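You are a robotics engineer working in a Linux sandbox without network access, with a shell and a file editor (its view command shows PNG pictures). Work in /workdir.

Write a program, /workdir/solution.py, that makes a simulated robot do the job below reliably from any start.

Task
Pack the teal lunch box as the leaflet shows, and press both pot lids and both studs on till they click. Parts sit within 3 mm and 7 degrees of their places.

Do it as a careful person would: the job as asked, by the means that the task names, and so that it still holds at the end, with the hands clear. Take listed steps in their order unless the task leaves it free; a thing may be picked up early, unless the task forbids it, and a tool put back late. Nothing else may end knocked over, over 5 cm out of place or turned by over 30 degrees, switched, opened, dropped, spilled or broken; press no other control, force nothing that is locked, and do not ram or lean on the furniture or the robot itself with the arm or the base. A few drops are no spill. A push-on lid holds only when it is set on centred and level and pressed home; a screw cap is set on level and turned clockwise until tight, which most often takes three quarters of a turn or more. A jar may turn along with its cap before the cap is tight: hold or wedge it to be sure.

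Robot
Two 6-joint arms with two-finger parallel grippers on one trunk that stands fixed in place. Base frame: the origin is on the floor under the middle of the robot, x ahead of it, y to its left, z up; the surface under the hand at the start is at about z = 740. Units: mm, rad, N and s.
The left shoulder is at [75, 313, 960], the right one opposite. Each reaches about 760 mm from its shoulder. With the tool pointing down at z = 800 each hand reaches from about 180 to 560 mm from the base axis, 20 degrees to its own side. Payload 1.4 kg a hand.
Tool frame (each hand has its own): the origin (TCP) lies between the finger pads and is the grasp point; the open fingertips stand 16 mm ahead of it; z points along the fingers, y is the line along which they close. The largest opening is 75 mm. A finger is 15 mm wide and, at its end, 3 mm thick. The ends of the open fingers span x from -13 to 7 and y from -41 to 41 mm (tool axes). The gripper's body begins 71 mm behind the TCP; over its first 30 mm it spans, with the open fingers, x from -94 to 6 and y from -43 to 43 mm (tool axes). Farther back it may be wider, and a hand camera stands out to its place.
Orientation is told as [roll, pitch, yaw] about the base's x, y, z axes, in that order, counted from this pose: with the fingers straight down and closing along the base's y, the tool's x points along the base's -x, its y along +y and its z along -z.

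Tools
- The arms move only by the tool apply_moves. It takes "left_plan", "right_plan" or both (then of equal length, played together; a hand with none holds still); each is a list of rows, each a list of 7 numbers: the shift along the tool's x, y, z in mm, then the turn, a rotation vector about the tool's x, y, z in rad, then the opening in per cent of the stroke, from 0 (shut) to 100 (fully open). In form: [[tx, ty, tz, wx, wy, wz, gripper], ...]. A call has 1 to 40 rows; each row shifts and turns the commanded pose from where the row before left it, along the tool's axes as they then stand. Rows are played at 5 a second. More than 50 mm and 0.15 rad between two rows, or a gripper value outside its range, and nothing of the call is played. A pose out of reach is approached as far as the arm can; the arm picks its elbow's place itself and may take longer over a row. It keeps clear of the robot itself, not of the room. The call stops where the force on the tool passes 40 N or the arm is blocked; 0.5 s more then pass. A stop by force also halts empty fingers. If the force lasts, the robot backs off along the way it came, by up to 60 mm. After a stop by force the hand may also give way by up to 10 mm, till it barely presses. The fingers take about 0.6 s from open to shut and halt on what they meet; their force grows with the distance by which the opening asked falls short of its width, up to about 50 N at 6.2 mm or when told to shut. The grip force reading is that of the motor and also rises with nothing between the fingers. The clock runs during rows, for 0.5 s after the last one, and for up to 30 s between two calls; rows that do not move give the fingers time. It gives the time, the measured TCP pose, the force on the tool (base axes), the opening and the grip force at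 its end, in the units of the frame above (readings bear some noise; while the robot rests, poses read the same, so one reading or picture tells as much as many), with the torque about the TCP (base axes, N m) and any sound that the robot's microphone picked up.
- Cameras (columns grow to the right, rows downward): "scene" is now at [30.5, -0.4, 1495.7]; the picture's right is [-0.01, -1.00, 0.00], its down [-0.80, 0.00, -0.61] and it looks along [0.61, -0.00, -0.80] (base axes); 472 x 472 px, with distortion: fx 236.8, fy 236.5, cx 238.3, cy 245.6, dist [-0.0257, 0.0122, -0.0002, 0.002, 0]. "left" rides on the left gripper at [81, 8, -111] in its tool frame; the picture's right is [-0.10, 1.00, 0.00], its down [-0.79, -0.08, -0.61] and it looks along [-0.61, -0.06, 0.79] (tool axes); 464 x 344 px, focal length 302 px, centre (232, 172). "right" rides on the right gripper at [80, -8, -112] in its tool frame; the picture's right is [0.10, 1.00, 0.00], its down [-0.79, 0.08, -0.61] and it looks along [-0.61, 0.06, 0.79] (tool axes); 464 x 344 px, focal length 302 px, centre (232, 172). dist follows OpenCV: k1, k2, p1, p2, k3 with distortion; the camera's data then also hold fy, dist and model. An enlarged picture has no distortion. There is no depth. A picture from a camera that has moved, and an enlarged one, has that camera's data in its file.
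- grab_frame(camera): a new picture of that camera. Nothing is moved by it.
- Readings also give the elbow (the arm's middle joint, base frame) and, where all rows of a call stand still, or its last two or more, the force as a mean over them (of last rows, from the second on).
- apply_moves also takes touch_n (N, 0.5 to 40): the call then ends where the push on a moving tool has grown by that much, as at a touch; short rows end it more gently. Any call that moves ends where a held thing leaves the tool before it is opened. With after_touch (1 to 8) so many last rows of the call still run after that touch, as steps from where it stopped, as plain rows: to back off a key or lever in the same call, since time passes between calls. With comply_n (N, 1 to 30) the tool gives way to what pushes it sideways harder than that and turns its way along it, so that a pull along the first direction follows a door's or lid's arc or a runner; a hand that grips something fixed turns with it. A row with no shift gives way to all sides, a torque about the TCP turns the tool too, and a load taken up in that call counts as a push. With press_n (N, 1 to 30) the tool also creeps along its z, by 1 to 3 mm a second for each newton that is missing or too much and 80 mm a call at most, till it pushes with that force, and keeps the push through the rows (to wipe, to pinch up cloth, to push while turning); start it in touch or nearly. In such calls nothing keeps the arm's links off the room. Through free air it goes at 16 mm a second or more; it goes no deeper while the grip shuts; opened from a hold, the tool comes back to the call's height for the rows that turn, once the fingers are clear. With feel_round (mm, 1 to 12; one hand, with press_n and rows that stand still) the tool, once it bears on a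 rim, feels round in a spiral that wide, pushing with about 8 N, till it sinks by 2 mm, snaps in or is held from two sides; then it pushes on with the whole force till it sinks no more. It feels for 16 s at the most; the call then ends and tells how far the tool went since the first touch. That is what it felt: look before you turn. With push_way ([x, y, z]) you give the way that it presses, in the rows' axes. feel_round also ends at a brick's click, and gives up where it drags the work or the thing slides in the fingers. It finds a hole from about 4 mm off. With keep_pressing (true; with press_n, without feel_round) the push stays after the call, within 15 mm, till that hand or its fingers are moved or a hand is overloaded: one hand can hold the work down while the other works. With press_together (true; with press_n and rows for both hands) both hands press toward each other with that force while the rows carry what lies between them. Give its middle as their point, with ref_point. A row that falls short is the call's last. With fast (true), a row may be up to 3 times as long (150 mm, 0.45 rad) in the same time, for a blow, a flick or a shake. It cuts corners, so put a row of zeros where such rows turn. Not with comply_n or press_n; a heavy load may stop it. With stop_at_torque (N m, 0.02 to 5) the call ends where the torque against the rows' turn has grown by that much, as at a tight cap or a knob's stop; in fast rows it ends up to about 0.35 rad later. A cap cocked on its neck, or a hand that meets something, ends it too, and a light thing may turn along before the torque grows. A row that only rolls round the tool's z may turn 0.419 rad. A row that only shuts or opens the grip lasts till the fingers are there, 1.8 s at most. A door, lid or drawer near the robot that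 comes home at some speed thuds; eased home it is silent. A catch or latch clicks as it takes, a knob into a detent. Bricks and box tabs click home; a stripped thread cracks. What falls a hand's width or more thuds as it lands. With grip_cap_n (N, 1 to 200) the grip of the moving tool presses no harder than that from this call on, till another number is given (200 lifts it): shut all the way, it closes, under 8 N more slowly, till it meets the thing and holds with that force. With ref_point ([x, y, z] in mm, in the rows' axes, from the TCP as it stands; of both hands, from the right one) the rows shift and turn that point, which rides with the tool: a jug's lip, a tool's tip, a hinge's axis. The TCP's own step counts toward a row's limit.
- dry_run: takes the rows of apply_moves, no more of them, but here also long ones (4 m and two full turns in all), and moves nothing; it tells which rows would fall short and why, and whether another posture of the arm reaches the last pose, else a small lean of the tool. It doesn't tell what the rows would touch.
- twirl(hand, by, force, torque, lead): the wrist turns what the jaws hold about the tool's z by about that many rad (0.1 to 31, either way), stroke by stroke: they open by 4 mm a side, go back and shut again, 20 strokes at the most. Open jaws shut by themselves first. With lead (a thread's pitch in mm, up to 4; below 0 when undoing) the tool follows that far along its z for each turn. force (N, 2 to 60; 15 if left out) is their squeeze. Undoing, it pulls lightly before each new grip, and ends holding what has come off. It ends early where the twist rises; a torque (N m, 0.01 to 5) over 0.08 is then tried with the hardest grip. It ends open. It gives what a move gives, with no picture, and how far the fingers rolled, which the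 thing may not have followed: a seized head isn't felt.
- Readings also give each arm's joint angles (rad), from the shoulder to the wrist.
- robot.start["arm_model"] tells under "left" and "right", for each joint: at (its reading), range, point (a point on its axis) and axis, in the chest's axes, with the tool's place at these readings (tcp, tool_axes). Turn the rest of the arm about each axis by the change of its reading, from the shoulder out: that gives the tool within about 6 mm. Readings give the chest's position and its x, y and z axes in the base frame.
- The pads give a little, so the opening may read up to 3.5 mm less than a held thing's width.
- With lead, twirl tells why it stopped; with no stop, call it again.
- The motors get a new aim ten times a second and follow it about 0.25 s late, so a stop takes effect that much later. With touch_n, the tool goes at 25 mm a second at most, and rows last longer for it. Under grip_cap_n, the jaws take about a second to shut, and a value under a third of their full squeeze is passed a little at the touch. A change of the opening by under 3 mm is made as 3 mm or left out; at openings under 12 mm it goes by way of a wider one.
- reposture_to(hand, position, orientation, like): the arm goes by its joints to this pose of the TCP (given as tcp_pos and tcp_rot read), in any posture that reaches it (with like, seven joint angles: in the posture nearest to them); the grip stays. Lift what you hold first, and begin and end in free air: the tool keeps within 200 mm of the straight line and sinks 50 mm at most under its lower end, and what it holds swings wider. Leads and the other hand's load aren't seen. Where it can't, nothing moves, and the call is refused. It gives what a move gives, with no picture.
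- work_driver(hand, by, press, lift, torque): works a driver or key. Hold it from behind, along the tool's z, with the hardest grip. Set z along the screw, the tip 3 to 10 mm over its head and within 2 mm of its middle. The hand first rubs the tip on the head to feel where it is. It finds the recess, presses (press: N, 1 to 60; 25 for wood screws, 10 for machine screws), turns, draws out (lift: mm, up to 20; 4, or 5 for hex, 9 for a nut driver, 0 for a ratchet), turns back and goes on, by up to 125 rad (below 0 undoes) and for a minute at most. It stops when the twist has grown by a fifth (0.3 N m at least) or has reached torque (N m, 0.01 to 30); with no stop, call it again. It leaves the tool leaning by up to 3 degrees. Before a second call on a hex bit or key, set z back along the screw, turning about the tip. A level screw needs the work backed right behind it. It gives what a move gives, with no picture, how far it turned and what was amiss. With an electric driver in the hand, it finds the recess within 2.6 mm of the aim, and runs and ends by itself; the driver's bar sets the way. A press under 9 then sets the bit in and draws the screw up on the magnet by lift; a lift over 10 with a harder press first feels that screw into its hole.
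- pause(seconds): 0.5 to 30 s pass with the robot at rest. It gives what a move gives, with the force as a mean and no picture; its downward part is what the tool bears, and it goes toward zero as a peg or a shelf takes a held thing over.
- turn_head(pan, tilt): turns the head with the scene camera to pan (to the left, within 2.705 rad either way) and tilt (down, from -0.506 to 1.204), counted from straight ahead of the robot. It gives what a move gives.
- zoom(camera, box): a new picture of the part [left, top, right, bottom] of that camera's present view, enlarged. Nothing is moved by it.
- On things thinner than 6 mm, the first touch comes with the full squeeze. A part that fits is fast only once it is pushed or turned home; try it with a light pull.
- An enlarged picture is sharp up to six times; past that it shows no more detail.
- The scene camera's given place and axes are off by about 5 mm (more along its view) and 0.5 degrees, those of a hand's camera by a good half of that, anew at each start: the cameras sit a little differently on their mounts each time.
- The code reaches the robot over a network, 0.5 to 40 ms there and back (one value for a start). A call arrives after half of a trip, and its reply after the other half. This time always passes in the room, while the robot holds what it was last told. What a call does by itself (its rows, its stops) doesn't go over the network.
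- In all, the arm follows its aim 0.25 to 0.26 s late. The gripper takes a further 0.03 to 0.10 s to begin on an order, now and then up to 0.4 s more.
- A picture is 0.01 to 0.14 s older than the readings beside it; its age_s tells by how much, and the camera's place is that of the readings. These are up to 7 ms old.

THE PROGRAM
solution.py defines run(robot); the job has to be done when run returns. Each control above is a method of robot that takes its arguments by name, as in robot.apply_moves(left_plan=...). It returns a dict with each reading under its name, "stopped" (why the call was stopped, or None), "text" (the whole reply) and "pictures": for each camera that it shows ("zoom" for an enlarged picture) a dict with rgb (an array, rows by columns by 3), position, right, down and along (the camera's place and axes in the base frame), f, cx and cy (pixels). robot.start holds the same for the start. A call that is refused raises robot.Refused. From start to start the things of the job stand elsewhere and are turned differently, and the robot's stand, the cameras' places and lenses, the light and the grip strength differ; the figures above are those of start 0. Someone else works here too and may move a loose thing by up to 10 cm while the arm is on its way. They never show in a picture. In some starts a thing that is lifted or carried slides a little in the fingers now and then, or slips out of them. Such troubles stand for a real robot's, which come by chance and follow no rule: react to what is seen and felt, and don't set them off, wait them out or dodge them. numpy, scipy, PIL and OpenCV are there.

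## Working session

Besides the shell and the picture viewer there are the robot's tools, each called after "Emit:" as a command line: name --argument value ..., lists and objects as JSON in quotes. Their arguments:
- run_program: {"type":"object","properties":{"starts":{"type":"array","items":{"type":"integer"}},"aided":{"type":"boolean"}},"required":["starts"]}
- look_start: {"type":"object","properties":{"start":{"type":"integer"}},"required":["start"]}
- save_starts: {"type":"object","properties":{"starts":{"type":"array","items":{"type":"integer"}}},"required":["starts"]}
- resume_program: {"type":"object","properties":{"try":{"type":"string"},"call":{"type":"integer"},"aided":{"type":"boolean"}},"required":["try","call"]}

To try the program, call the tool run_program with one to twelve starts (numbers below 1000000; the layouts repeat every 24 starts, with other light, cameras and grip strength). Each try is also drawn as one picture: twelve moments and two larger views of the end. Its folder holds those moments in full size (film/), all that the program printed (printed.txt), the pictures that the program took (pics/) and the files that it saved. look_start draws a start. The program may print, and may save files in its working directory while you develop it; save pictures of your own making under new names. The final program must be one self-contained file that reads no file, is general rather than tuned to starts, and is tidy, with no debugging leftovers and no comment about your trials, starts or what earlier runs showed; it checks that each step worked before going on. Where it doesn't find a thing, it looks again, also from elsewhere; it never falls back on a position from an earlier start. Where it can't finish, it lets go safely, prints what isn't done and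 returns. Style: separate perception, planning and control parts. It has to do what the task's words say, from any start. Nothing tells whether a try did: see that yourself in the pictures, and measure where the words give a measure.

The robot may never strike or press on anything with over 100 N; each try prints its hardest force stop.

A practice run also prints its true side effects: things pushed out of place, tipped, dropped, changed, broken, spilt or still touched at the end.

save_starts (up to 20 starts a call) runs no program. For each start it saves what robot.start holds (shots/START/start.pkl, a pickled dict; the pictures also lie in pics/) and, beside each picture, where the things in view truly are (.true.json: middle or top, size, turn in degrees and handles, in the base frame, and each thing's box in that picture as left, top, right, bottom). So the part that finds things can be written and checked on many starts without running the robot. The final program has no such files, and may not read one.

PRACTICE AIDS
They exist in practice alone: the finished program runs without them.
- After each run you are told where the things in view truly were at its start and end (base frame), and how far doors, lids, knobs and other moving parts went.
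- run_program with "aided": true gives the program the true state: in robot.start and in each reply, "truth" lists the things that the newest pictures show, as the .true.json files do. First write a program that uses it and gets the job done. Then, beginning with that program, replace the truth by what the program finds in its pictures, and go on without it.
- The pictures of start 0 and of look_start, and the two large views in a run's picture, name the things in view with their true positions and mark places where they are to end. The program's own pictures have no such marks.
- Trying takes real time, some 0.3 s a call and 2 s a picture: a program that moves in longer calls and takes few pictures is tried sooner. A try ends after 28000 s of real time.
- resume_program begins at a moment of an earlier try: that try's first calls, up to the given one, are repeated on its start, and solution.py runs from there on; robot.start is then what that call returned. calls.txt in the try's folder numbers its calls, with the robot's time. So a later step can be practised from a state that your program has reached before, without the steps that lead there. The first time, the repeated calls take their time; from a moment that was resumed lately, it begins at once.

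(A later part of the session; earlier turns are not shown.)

Emit:
run_program --starts '[200,201,202,203,204,205,206,207,208,209]'

```text
start 200: the program ran to its end; ended at 699 s after 530 calls; force stops 0; side effects: none; picture: runs/044_start200/film.png
truly, at the start (base frame, mm): teal lunch box middle [462.0, 63.0, 765.0], turned -88.0 degrees; ice pack middle [505.0, 509.0, 775.0], turned -98.0 degrees; divider middle [496.0, 265.0, 775.0], turned -90.0 degrees; divider middle [531.0, 265.0, 775.0], turned -90.0 degrees; divider middle [566.0, 265.0, 775.0], turned -90.0 degrees; ham sandwich middle [186.0, 314.0, 763.0], turned -107.0 degrees; ham sandwich middle [391.0, 433.0, 773.0], turned 174.0 degrees; cheese block middle [323.0, 180.0, 762.0], turned 92.0 degrees; flapjack middle [408.0, 257.0, 771.0], turned -90.0 degrees; cucumber chunk middle [660.0, 329.0, 762.0], turned -10.0 degrees; red pot middle [346.0, 561.0, 761.0], turned -76.0 degrees; yellow pot middle [492.0, 343.0, 771.0], turned -90.0 degrees; clear lunch box lid middle [516.0, -253.0, 778.0], turned -90.0 degrees; red pot lid middle [402.0, -138.0, 756.0], turned -90.0 degrees; yellow pot lid middle [402.0, -218.0, 756.0], turned -90.0 degrees; press stud middle [332.0, -335.0, 750.0], turned -158.0 degrees
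truly, at the end (base frame, mm): teal lunch box middle [463.0, 64.0, 765.0], turned -88.0 degrees; ice pack middle [461.0, 96.0, 769.0], turned -178.0 degrees; divider middle [461.0, 139.0, 769.0], turned -88.0 degrees; divider middle [486.0, 55.0, 769.0], turned -88.0 degrees; divider middle [439.0, 54.0, 769.0], turned -88.0 degrees; ham sandwich middle [425.0, 137.0, 767.0], turned -178.0 degrees; ham sandwich middle [497.0, 140.0, 767.0], turned 2.0 degrees; cheese block middle [414.0, 53.0, 766.0], turned 91.0 degrees; flapjack middle [511.0, 56.0, 765.0], turned -88.0 degrees; cucumber chunk middle [462.0, 55.0, 766.0], turned -22.0 degrees; red pot middle [430.0, -11.0, 765.0], turned 39.0 degrees; yellow pot middle [500.0, -9.0, 765.0], turned -63.0 degrees; clear lunch box lid middle [463.0, 64.0, 802.0], turned -89.0 degrees; red pot lid middle [430.0, -11.0, 783.0], turned -102.0 degrees; yellow pot lid middle [500.0, -9.0, 783.0], turned -72.0 degrees; press stud middle [466.0, -58.0, 788.0], turned -111.0 degrees
Trying again: the left arm was stopped: stopped in row 5 (left hand): the held thing left the tool; the commanded pose is now the measured one

start 201: the program ran to its end; ended at 767 s after 618 calls; force stops 0; side effects: none; picture: runs/044_start201/film.png
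truly, at the start (base frame, mm): teal lunch box middle [515.0, -38.0, 765.0], turned -90.0 degrees; ice pack middle [430.0, 468.0, 747.0], turned 165.0 degrees; divider middle [564.0, 162.0, 775.0], turned -87.0 degrees; divider middle [599.0, 164.0, 775.0], turned -87.0 degrees; divider middle [634.0, 165.0, 775.0], turned -87.0 degrees; ham sandwich middle [398.0, 237.0, 768.0], turned 102.0 degrees; ham sandwich middle [552.0, 415.0, 773.0], turned 98.0 degrees; cheese block middle [445.0, 361.0, 772.0], turned 88.0 degrees; flapjack middle [476.0, 150.0, 771.0], turned -87.0 degrees; cucumber chunk middle [354.0, 358.0, 762.0], turned -22.0 degrees; red pot middle [529.0, 335.0, 771.0], turned -75.0 degrees; yellow pot middle [556.0, 240.0, 771.0], turned -87.0 degrees; clear lunch box lid middle [566.0, -353.0, 778.0], turned -90.0 degrees; red pot lid middle [452.0, -238.0, 756.0], turned -90.0 degrees; yellow pot lid middle [281.0, -341.0, 746.0], turned 123.0 degrees; press stud middle [312.0, -124.0, 750.0], turned -134.0 degrees
truly, at the end (base frame, mm): teal lunch box middle [514.0, -37.0, 765.0], turned -89.0 degrees; ice pack middle [512.0, -5.0, 769.0], turned 1.0 degrees; divider middle [512.0, 37.0, 769.0], turned -89.0 degrees; divider middle [538.0, -46.0, 769.0], turned -89.0 degrees; divider middle [490.0, -47.0, 769.0], turned -89.0 degrees; ham sandwich middle [475.0, 37.0, 767.0], turned 91.0 degrees; ham sandwich middle [547.0, 37.0, 767.0], turned 92.0 degrees; cheese block middle [466.0, -48.0, 766.0], turned 91.0 degrees; flapjack middle [562.0, -46.0, 765.0], turned -89.0 degrees; cucumber chunk middle [514.0, -46.0, 766.0], turned -121.0 degrees; red pot middle [480.0, -111.0, 765.0], turned -149.0 degrees; yellow pot middle [550.0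, -112.0, 765.0], turned -42.0 degrees; clear lunch box lid middle [514.0, -38.0, 802.0], turned -89.0 degrees; red pot lid middle [480.0, -111.0, 783.0], turned 96.0 degrees; yellow pot lid middle [550.0, -112.0, 783.0], turned 77.0 degrees; press stud middle [516.0, -159.0, 788.0], turned -152.0 degrees
Trying again: the lunch box is not where it was

start 202: the program ran to its end; ended at 614 s after 504 calls; force stops 0; side effects: none; picture: runs/044_start202/film.png
truly, at the start (base frame, mm): teal lunch box middle [515.0, 12.0, 765.0], turned -90.0 degrees; ice pack middle [470.0, 464.0, 775.0], turned 96.0 degrees; divider middle [556.0, 214.0, 775.0], turned -91.0 degrees; divider middle [591.0, 214.0, 775.0], turned -91.0 degrees; divider middle [626.0, 213.0, 775.0], turned -91.0 degrees; ham sandwich middle [398.0, 372.0, 768.0], turned -28.0 degrees; ham sandwich middle [316.0, 131.0, 763.0], turned 165.0 degrees; cheese block middle [346.0, 270.0, 762.0], turned -99.0 degrees; flapjack middle [468.0, 209.0, 771.0], turned -91.0 degrees; cucumber chunk middle [528.0, 436.0, 772.0], turned -102.0 degrees; red pot middle [396.0, 496.0, 761.0], turned 122.0 degrees; yellow pot middle [554.0, 293.0, 771.0], turned -91.0 degrees; clear lunch box lid middle [566.0, -303.0, 778.0], turned -90.0 degrees; red pot lid middle [452.0, -188.0, 756.0], turned -90.0 degrees; yellow pot lid middle [425.0, -347.0, 756.0], turned -35.0 degrees; press stud middle [358.0, -124.0, 750.0], turned -70.0 degrees
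truly, at the end (base frame, mm): teal lunch box middle [517.0, 17.0, 765.0], turned -90.0 degrees; ice pack middle [518.0, 49.0, 769.0], turned 0.0 degrees; divider middle [517.0, 91.0, 769.0], turned -90.0 degrees; divider middle [540.0, 8.0, 769.0], turned -90.0 degrees; divider middle [493.0, 8.0, 769.0], turned -90.0 degrees; ham sandwich middle [480.0, 91.0, 767.0], turned -90.0 degrees; ham sandwich middle [553.0, 90.0, 767.0], turned -90.0 degrees; cheese block middle [468.0, 7.0, 766.0], turned -90.0 degrees; flapjack middle [566.0, 6.0, 765.0], turned -90.0 degrees; cucumber chunk middle [517.0, 8.0, 766.0], turned -25.0 degrees; red pot middle [483.0, -58.0, 765.0], turned -44.0 degrees; yellow pot middle [553.0, -58.0, 765.0], turned 153.0 degrees; clear lunch box lid middle [517.0, 17.0, 802.0], turned -90.0 degrees; red pot lid middle [483.0, -58.0, 783.0], turned -74.0 degrees; yellow pot lid middle [553.0, -58.0, 783.0], turned 71.0 degrees; press stud middle [516.0, 139.0, 788.0], turned -168.0 degrees

start 203: the program ran to its end; ended at 726 s after 544 calls; force stops 0; side effects: none; picture: runs/044_start203/film.png
truly, at the start (base frame, mm): teal lunch box middle [489.0, 10.0, 765.0], turned -88.0 degrees; ice pack middle [618.0, 387.0, 775.0], turned -90.0 degrees; divider middle [546.0, 215.0, 775.0], turned -90.0 degrees; divider middle [581.0, 215.0, 775.0], turned -90.0 degrees; divider middle [616.0, 215.0, 775.0], turned -90.0 degrees; ham sandwich middle [322.0, 414.0, 763.0], turned 91.0 degrees; ham sandwich middle [389.0, 406.0, 769.0], turned 103.0 degrees; cheese block middle [271.0, 210.0, 762.0], turned -129.0 degrees; flapjack middle [458.0, 207.0, 771.0], turned -90.0 degrees; cucumber chunk middle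 [519.0, 470.0, 772.0], turned -99.0 degrees; red pot middle [549.0, 392.0, 771.0], turned -69.0 degrees; yellow pot middle [542.0, 293.0, 771.0], turned -90.0 degrees; clear lunch box lid middle [566.0, -303.0, 778.0], turned -90.0 degrees; red pot lid middle [452.0, -188.0, 756.0], turned -90.0 degrees; yellow pot lid middle [267.0, -347.0, 746.0], turned 65.0 degrees; press stud middle [364.0, -435.0, 750.0], turned 2.0 degrees
truly, at the end (base frame, mm): teal lunch box middle [489.0, 10.0, 765.0], turned -88.0 degrees; ice pack middle [487.0, 43.0, 769.0], turned -178.0 degrees; divider middle [486.0, 84.0, 769.0], turned -88.0 degrees; divider middle [514.0, 2.0, 769.0], turned -88.0 degrees; divider middle [466.0, 0.0, 769.0], turned -88.0 degrees; ham sandwich middle [522.0, 86.0, 767.0], turned 2.0 degrees; ham sandwich middle [449.0, 82.0, 767.0], turned -88.0 degrees; cheese block middle [441.0, -2.0, 766.0], turned -88.0 degrees; flapjack middle [538.0, 3.0, 765.0], turned -88.0 degrees; cucumber chunk middle [488.0, 1.0, 766.0], turned 156.0 degrees; red pot middle [457.0, -65.0, 765.0], turned -56.0 degrees; yellow pot middle [527.0, -62.0, 765.0], turned -49.0 degrees; clear lunch box lid middle [489.0, 10.0, 802.0], turned -88.0 degrees; red pot lid middle [457.0, -65.0, 783.0], turned -78.0 degrees; yellow pot lid middle [527.0, -62.0, 783.0], turned -87.0 degrees; press stud middle [494.0, -112.0, 788.0], turned -86.0 degrees
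Trying again: the left arm was stopped: stopped in row 7 (left hand): the held thing left the tool; the commanded pose is now the measured one

start 204: the program ran to its end; ended at 800 s after 639 calls; force stops 0; side effects: none; picture: runs/044_start204/film.png
truly, at the start (base frame, mm): teal lunch box middle [507.0, 9.0, 765.0], turned -93.0 degrees; ice pack middle [698.0, 308.0, 749.0], turned 74.0 degrees; divider middle [550.0, 216.0, 775.0], turned -94.0 degrees; divider middle [585.0, 213.0, 775.0], turned -94.0 degrees; divider middle [620.0, 210.0, 775.0], turned -94.0 degrees; ham sandwich middle [250.0, 258.0, 763.0], turned -86.0 degrees; ham sandwich middle [457.0, 352.0, 773.0], turned 72.0 degrees; cheese block middle [316.0, 137.0, 762.0], turned -125.0 degrees; flapjack middle [461.0, 215.0, 771.0], turned -94.0 degrees; cucumber chunk middle [453.0, 476.0, 772.0], turned -1.0 degrees; red pot middle [558.0, 376.0, 771.0], turned -94.0 degrees; yellow pot middle [552.0, 294.0, 771.0], turned -94.0 degrees; clear lunch box lid middle [567.0, -306.0, 778.0], turned -90.0 degrees; red pot lid middle [454.0, -190.0, 756.0], turned -90.0 degrees; yellow pot lid middle [364.0, -370.0, 746.0], turned 89.0 degrees; press stud middle [359.0, -454.0, 750.0], turned 140.0 degrees
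truly, at the end (base frame, mm): teal lunch box middle [507.0, 10.0, 765.0], turned -93.0 degrees; ice pack middle [508.0, 42.0, 769.0], turned 177.0 degrees; divider middle [510.0, 84.0, 769.0], turned -93.0 degrees; divider middle [531.0, -1.0, 769.0], turned -93.0 degrees; divider middle [483.0, 1.0, 769.0], turned -93.0 degrees; ham sandwich middle [473.0, 87.0, 767.0], turned -93.0 degrees; ham sandwich middle [545.0, 82.0, 767.0], turned 177.0 degrees; cheese block middle [458.0, 3.0, 766.0], turned 88.0 degrees; flapjack middle [553.0, -4.0, 765.0], turned -94.0 degrees; cucumber chunk middle [505.0, 1.0, 766.0], turned -122.0 degrees; red pot middle [468.0, -62.0, 765.0], turned -82.0 degrees; yellow pot middle [539.0, -67.0, 765.0], turned -58.0 degrees; clear lunch box lid middle [507.0, 9.0, 802.0], turned -93.0 degrees; red pot lid middle [468.0, -62.0, 783.0], turned 92.0 degrees; yellow pot lid middle [539.0, -67.0, 783.0], turned 114.0 degrees; press stud middle [501.0, -112.0, 788.0], turned 167.0 degrees
Trying again: the lunch box is not where it was

start 205: the program ran to its end; ended at 799 s after 606 calls; force stops 0; side effects: none; picture: runs/044_start205/film.png
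truly, at the start (base frame, mm): teal lunch box middle [462.0, 57.0, 765.0], turned -92.0 degrees; ice pack middle [461.0, 513.0, 775.0], turned -120.0 degrees; divider middle [496.0, 265.0, 775.0], turned -90.0 degrees; divider middle [531.0, 265.0, 775.0], turned -90.0 degrees; divider middle [566.0, 265.0, 775.0], turned -90.0 degrees; ham sandwich middle [217.0, 398.0, 763.0], turned -5.0 degrees; ham sandwich middle [266.0, 211.0, 763.0], turned -169.0 degrees; cheese block middle [318.0, 127.0, 762.0], turned -31.0 degrees; flapjack middle [408.0, 257.0, 771.0], turned -90.0 degrees; cucumber chunk middle [640.0, 394.0, 762.0], turned 116.0 degrees; red pot middle [347.0, 560.0, 761.0], turned -168.0 degrees; yellow pot middle [492.0, 343.0, 771.0], turned -90.0 degrees; clear lunch box lid middle [516.0, -253.0, 778.0], turned -90.0 degrees; red pot lid middle [402.0, -138.0, 756.0], turned -90.0 degrees; yellow pot lid middle [211.0, -138.0, 746.0], turned 20.0 degrees; press stud middle [294.0, -156.0, 750.0], turned -172.0 degrees
truly, at the end (base frame, mm): teal lunch box middle [462.0, 58.0, 765.0], turned -92.0 degrees; ice pack middle [463.0, 90.0, 769.0], turned 178.0 degrees; divider middle [465.0, 132.0, 769.0], turned -92.0 degrees; divider middle [486.0, 48.0, 769.0], turned -92.0 degrees; divider middle [438.0, 49.0, 769.0], turned -92.0 degrees; ham sandwich middle [429.0, 133.0, 767.0], turned 178.0 degrees; ham sandwich middle [501.0, 132.0, 767.0], turned -2.0 degrees; cheese block middle [414.0, 50.0, 766.0], turned -92.0 degrees; flapjack middle [510.0, 47.0, 765.0], turned -92.0 degrees; cucumber chunk middle [462.0, 49.0, 766.0], turned 91.0 degrees; red pot middle [424.0, -15.0, 765.0], turned -40.0 degrees; yellow pot middle [494.0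, -17.0, 765.0], turned -56.0 degrees; clear lunch box lid middle [462.0, 58.0, 802.0], turned -92.0 degrees; red pot lid middle [424.0, -15.0, 783.0], turned 59.0 degrees; yellow pot lid middle [494.0, -17.0, 783.0], turned -71.0 degrees; press stud middle [466.0, 180.0, 788.0], turned 69.0 degrees
Trying again: the left arm was stopped: stopped in row 5 (left hand): the held thing left the tool; the commanded pose is now the measured one

start 206: the program ran to its end; ended at 684 s after 526 calls; force stops 0; side effects: none; picture: runs/044_start206/film.png
truly, at the start (base frame, mm): teal lunch box middle [515.0, 12.0, 765.0], turned -90.0 degrees; ice pack middle [690.0, 380.0, 765.0], turned 85.0 degrees; divider middle [546.0, 215.0, 775.0], turned -90.0 degrees; divider middle [581.0, 215.0, 775.0], turned -90.0 degrees; divider middle [616.0, 215.0, 775.0], turned -90.0 degrees; ham sandwich middle [263.0, 62.0, 763.0], turned -173.0 degrees; ham sandwich middle [418.0, 389.0, 773.0], turned 108.0 degrees; cheese block middle [540.0, 510.0, 762.0], turned -81.0 degrees; flapjack middle [458.0, 207.0, 771.0], turned -90.0 degrees; cucumber chunk middle [361.0, 177.0, 762.0], turned 19.0 degrees; red pot middle [560.0, 404.0, 771.0], turned 148.0 degrees; yellow pot middle [542.0, 293.0, 771.0], turned -90.0 degrees; clear lunch box lid middle [566.0, -303.0, 778.0], turned -90.0 degrees; red pot lid middle [452.0, -188.0, 756.0], turned -90.0 degrees; yellow pot lid middle [444.0, -300.0, 756.0], turned -90.0 degrees; press stud middle [388.0, -76.0, 750.0], turned -21.0 degrees
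truly, at the end (base frame, mm): teal lunch box middle [516.0, 11.0, 765.0], turned -90.0 degrees; ice pack middle [516.0, 43.0, 769.0], turned 0.0 degrees; divider middle [516.0, 86.0, 769.0], turned -90.0 degrees; divider middle [492.0, 2.0, 769.0], turned -90.0 degrees; divider middle [539.0, 2.0, 769.0], turned -90.0 degrees; ham sandwich middle [480.0, 86.0, 767.0], turned -90.0 degrees; ham sandwich middle [553.0, 86.0, 767.0], turned 0.0 degrees; cheese block middle [469.0, 3.0, 766.0], turned -90.0 degrees; flapjack middle [562.0, 1.0, 765.0], turned -92.0 degrees; cucumber chunk middle [515.0, 2.0, 766.0], turned -19.0 degrees; red pot middle [480.0, -64.0, 765.0], turned 22.0 degrees; yellow pot middle [552.0, -63.0, 765.0], turned 142.0 degrees; clear lunch box lid middle [516.0, 11.0, 802.0], turned -90.0 degrees; red pot lid middle [480.0, -64.0, 783.0], turned 32.0 degrees; yellow pot lid middle [552.0, -63.0, 783.0], turned -145.0 degrees; press stud middle [516.0, -111.0, 788.0], turned -72.0 degrees

start 207: the program ran to its end; ended at 635 s after 481 calls; force stops 0; side effects: none; picture: runs/044_start207/film.png
truly, at the start (base frame, mm): teal lunch box middle [465.0, 62.0, 765.0], turned -90.0 degrees; ice pack middle [568.0, 437.0, 775.0], turned -90.0 degrees; divider middle [496.0, 265.0, 775.0], turned -90.0 degrees; divider middle [531.0, 265.0, 775.0], turned -90.0 degrees; divider middle [566.0, 265.0, 775.0], turned -90.0 degrees; ham sandwich middle [263.0, 167.0, 763.0], turned 19.0 degrees; ham sandwich middle [620.0, 305.0, 769.0], turned 167.0 degrees; cheese block middle [370.0, 395.0, 772.0], turned 34.0 degrees; flapjack middle [408.0, 257.0, 771.0], turned -90.0 degrees; cucumber chunk middle [460.0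, 496.0, 772.0], turned 170.0 degrees; red pot middle [367.0, 495.0, 771.0], turned -154.0 degrees; yellow pot middle [492.0, 343.0, 771.0], turned -90.0 degrees; clear lunch box lid middle [518.0, -249.0, 778.0], turned -87.0 degrees; red pot lid middle [397.0, -141.0, 756.0], turned -87.0 degrees; yellow pot lid middle [402.0, -221.0, 756.0], turned -87.0 degrees; press stud middle [453.0, -446.0, 750.0], turned 14.0 degrees
truly, at the end (base frame, mm): teal lunch box middle [465.0, 62.0, 765.0], turned -90.0 degrees; ice pack middle [464.0, 95.0, 769.0], turned -180.0 degrees; divider middle [466.0, 137.0, 769.0], turned -90.0 degrees; divider middle [490.0, 53.0, 769.0], turned -90.0 degrees; divider middle [442.0, 53.0, 769.0], turned -90.0 degrees; ham sandwich middle [502.0, 138.0, 767.0], turned 1.0 degrees; ham sandwich middle [430.0, 136.0, 767.0], turned -180.0 degrees; cheese block middle [417.0, 53.0, 766.0], turned 90.0 degrees; flapjack middle [514.0, 53.0, 765.0], turned -90.0 degrees; cucumber chunk middle [466.0, 52.0, 766.0], turned -134.0 degrees; red pot middle [431.0, -12.0, 765.0], turned 134.0 degrees; yellow pot middle [501.0, -12.0, 765.0], turned 120.0 degrees; clear lunch box lid middle [465.0, 62.0, 802.0], turned -90.0 degrees; red pot lid middle [431.0, -12.0, 783.0], turned -71.0 degrees; yellow pot lid middle [501.0, -12.0, 783.0], turned 63.0 degrees; press stud middle [465.0, -60.0, 788.0], turned -178.0 degrees

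start 208: the program ran to its end; ended at 1396 s after 653 calls; force stops 0; side effects: none; picture: runs/044_start208/film.png
truly, at the start (base frame, mm): teal lunch box middle [465.0, 162.0, 765.0], turned -90.0 degrees; ice pack middle [568.0, 537.0, 775.0], turned -90.0 degrees; divider middle [496.0, 365.0, 775.0], turned -90.0 degrees; divider middle [531.0, 365.0, 775.0], turned -90.0 degrees; divider middle [566.0, 365.0, 775.0], turned -90.0 degrees; ham sandwich middle [560.0, 660.0, 768.0], turned 164.0 degrees; ham sandwich middle [278.0, 198.0, 763.0], turned 43.0 degrees; cheese block middle [375.0, 434.0, 772.0], turned 67.0 degrees; flapjack middle [408.0, 357.0, 771.0], turned -90.0 degrees; cucumber chunk middle [681.0, 464.0, 762.0], turned 140.0 degrees; red pot middle [429.0, 554.0, 771.0], turned 8.0 degrees; yellow pot middle [492.0, 443.0, 771.0], turned -90.0 degrees; clear lunch box lid middle [516.0, -153.0, 778.0], turned -90.0 degrees; red pot lid middle [402.0, -38.0, 756.0], turned -90.0 degrees; yellow pot lid middle [345.0, -207.0, 752.0], turned -9.0 degrees; press stud middle [532.0, -327.0, 750.0], turned -81.0 degrees
truly, at the end (base frame, mm): teal lunch box middle [465.0, 162.0, 765.0], turned -90.0 degrees; ice pack middle [465.0, 195.0, 769.0], turned -180.0 degrees; divider middle [465.0, 236.0, 769.0], turned -90.0 degrees; divider middle [489.0, 152.0, 769.0], turned -90.0 degrees; divider middle [442.0, 153.0, 769.0], turned -90.0 degrees; ham sandwich middle [429.0, 238.0, 767.0], turned -90.0 degrees; ham sandwich middle [502.0, 237.0, 767.0], turned 90.0 degrees; cheese block middle [417.0, 153.0, 766.0], turned 90.0 degrees; flapjack middle [489.0, 238.0, 811.0], turned -91.0 degrees; cucumber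 chunk middle [466.0, 152.0, 766.0], turned 124.0 degrees; red pot middle [429.0, 554.0, 771.0], turned 8.0 degrees; yellow pot middle [492.0, 443.0, 771.0], turned -90.0 degrees; clear lunch box lid middle [516.0, -153.0, 778.0], turned -90.0 degrees; red pot lid middle [402.0, -38.0, 756.0], turned -90.0 degrees; yellow pot lid middle [345.0, -207.0, 752.0], turned -9.0 degrees; press stud middle [532.0, -327.0, 750.0], turned -81.0 degrees
Trying again: the left arm was stopped: stopped in row 6 (left hand): the held thing left the tool; the commanded pose is now the measured one
Trying again: the flapjack cannot be taken where it lies
Trying again: no flapjack is found
Trying again: the flapjack cannot be taken where it lies
Trying again: no flapjack is found
Trying again: the flapjack cannot be taken where it lies
Trying again: no flapjack is found
Trying again: the flapjack cannot be taken where it lies
Not done: flapjack, red pot, yellow pot, red pot lid, yellow pot lid, clear lid, stud, stud

start 209: the program ran to its end; ended at 720 s after 510 calls; force stops 0; side effects: none; picture: runs/044_start209/film.png
truly, at the start (base frame, mm): teal lunch box middle [465.0, -38.0, 765.0], turned -90.0 degrees; ice pack middle [568.0, 337.0, 775.0], turned -90.0 degrees; divider middle [496.0, 165.0, 775.0], turned -90.0 degrees; divider middle [531.0, 165.0, 775.0], turned -90.0 degrees; divider middle [566.0, 165.0, 775.0], turned -90.0 degrees; ham sandwich middle [432.0, 378.0, 773.0], turned 87.0 degrees; ham sandwich middle [218.0, -12.0, 763.0], turned -153.0 degrees; cheese block middle [233.0, 312.0, 762.0], turned 58.0 degrees; flapjack middle [408.0, 157.0, 771.0], turned -90.0 degrees; cucumber chunk middle [513.0, 459.0, 762.0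], turned -14.0 degrees; red pot middle [330.0, 177.0, 761.0], turned -60.0 degrees; yellow pot middle [492.0, 243.0, 771.0], turned -90.0 degrees; clear lunch box lid middle [516.0, -353.0, 778.0], turned -90.0 degrees; red pot lid middle [402.0, -238.0, 756.0], turned -90.0 degrees; yellow pot lid middle [240.0, -211.0, 746.0], turned 105.0 degrees; press stud middle [333.0, -521.0, 750.0], turned -25.0 degrees
truly, at the end (base frame, mm): teal lunch box middle [465.0, -37.0, 765.0], turned -90.0 degrees; ice pack middle [465.0, -5.0, 769.0], turned 180.0 degrees; divider middle [466.0, 37.0, 769.0], turned -90.0 degrees; divider middle [442.0, -46.0, 769.0], turned -90.0 degrees; divider middle [490.0, -46.0, 769.0], turned -90.0 degrees; ham sandwich middle [501.0, 38.0, 767.0], turned 0.0 degrees; ham sandwich middle [428.0, 39.0, 767.0], turned -90.0 degrees; cheese block middle [418.0, -46.0, 766.0], turned 90.0 degrees; flapjack middle [512.0, -45.0, 765.0], turned -90.0 degrees; cucumber chunk middle [464.0, -47.0, 766.0], turned 60.0 degrees; red pot middle [430.0, -111.0, 765.0], turned -167.0 degrees; yellow pot middle [500.0, -111.0, 765.0], turned -53.0 degrees; clear lunch box lid middle [466.0, -38.0, 802.0], turned -90.0 degrees; red pot lid middle [430.0, -111.0, 783.0], turned -43.0 degrees; yellow pot lid middle [500.0, -111.0, 783.0], turned 103.0 degrees; press stud middle [466.0, 85.0, 788.0], turned 14.0 degrees
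Trying again: the left arm was stopped: stopped in row 4 (left hand): the held thing left the tool; the commanded pose is now the measured one
```

```bash
cd /workdir; md5sum solution.py tmp/solution_044.py; ls runs | tail -15; ls runs/044_start208 runs/044_start208/film; cat runs/044_start208/printed.txt; wc -l src/*.py solution.py
```

```text
6d6e41a4d56df1da6a2aa40086310b7f  solution.py
6d6e41a4d56df1da6a2aa40086310b7f  tmp/solution_044.py
043_start163
043_start165
043_start171
043_start174
043_start181
044_start200
044_start201
044_start202
044_start203
044_start204
044_start205
044_start206
044_start207
044_start208
044_start209
runs/044_start208:
calls.txt
film
film.png
pics
printed.txt
solution.py

runs/044_start208/film:
00_0s.png
01_54s.png
02_101s.png
03_145s.png
04_204s.png
05_286s.png
06_452s.png
07_646s.png
08_806s.png
09_960s.png
10_1202s.png
11_1396s.png
Trying again: the left arm was stopped: stopped in row 6 (left hand): the held thing left the tool; the commanded pose is now the measured one
Trying again: the flapjack cannot be taken where it lies
Trying again: no flapjack is found
Trying again: the flapjack cannot be taken where it lies
Trying again: no flapjack is found
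Trying again: the flapjack cannot be taken where it lies
Trying again: no flapjack is found
Trying again: the flapjack cannot be taken where it lies
Not done: flapjack, red pot, yellow pot, red pot lid, yellow pot lid, clear lid, stud, stud
    21 src/_head.py
   138 src/a_geom.py
    65 src/b_kin.py
   284 src/c_parts.py
   400 src/d_vision.py
   514 src/e_world.py
   173 src/f_eyes.py
   447 src/g_plan.py
   138 src/h_arm.py
   455 src/i_job.py
  2643 solution.py
  5278 total
```

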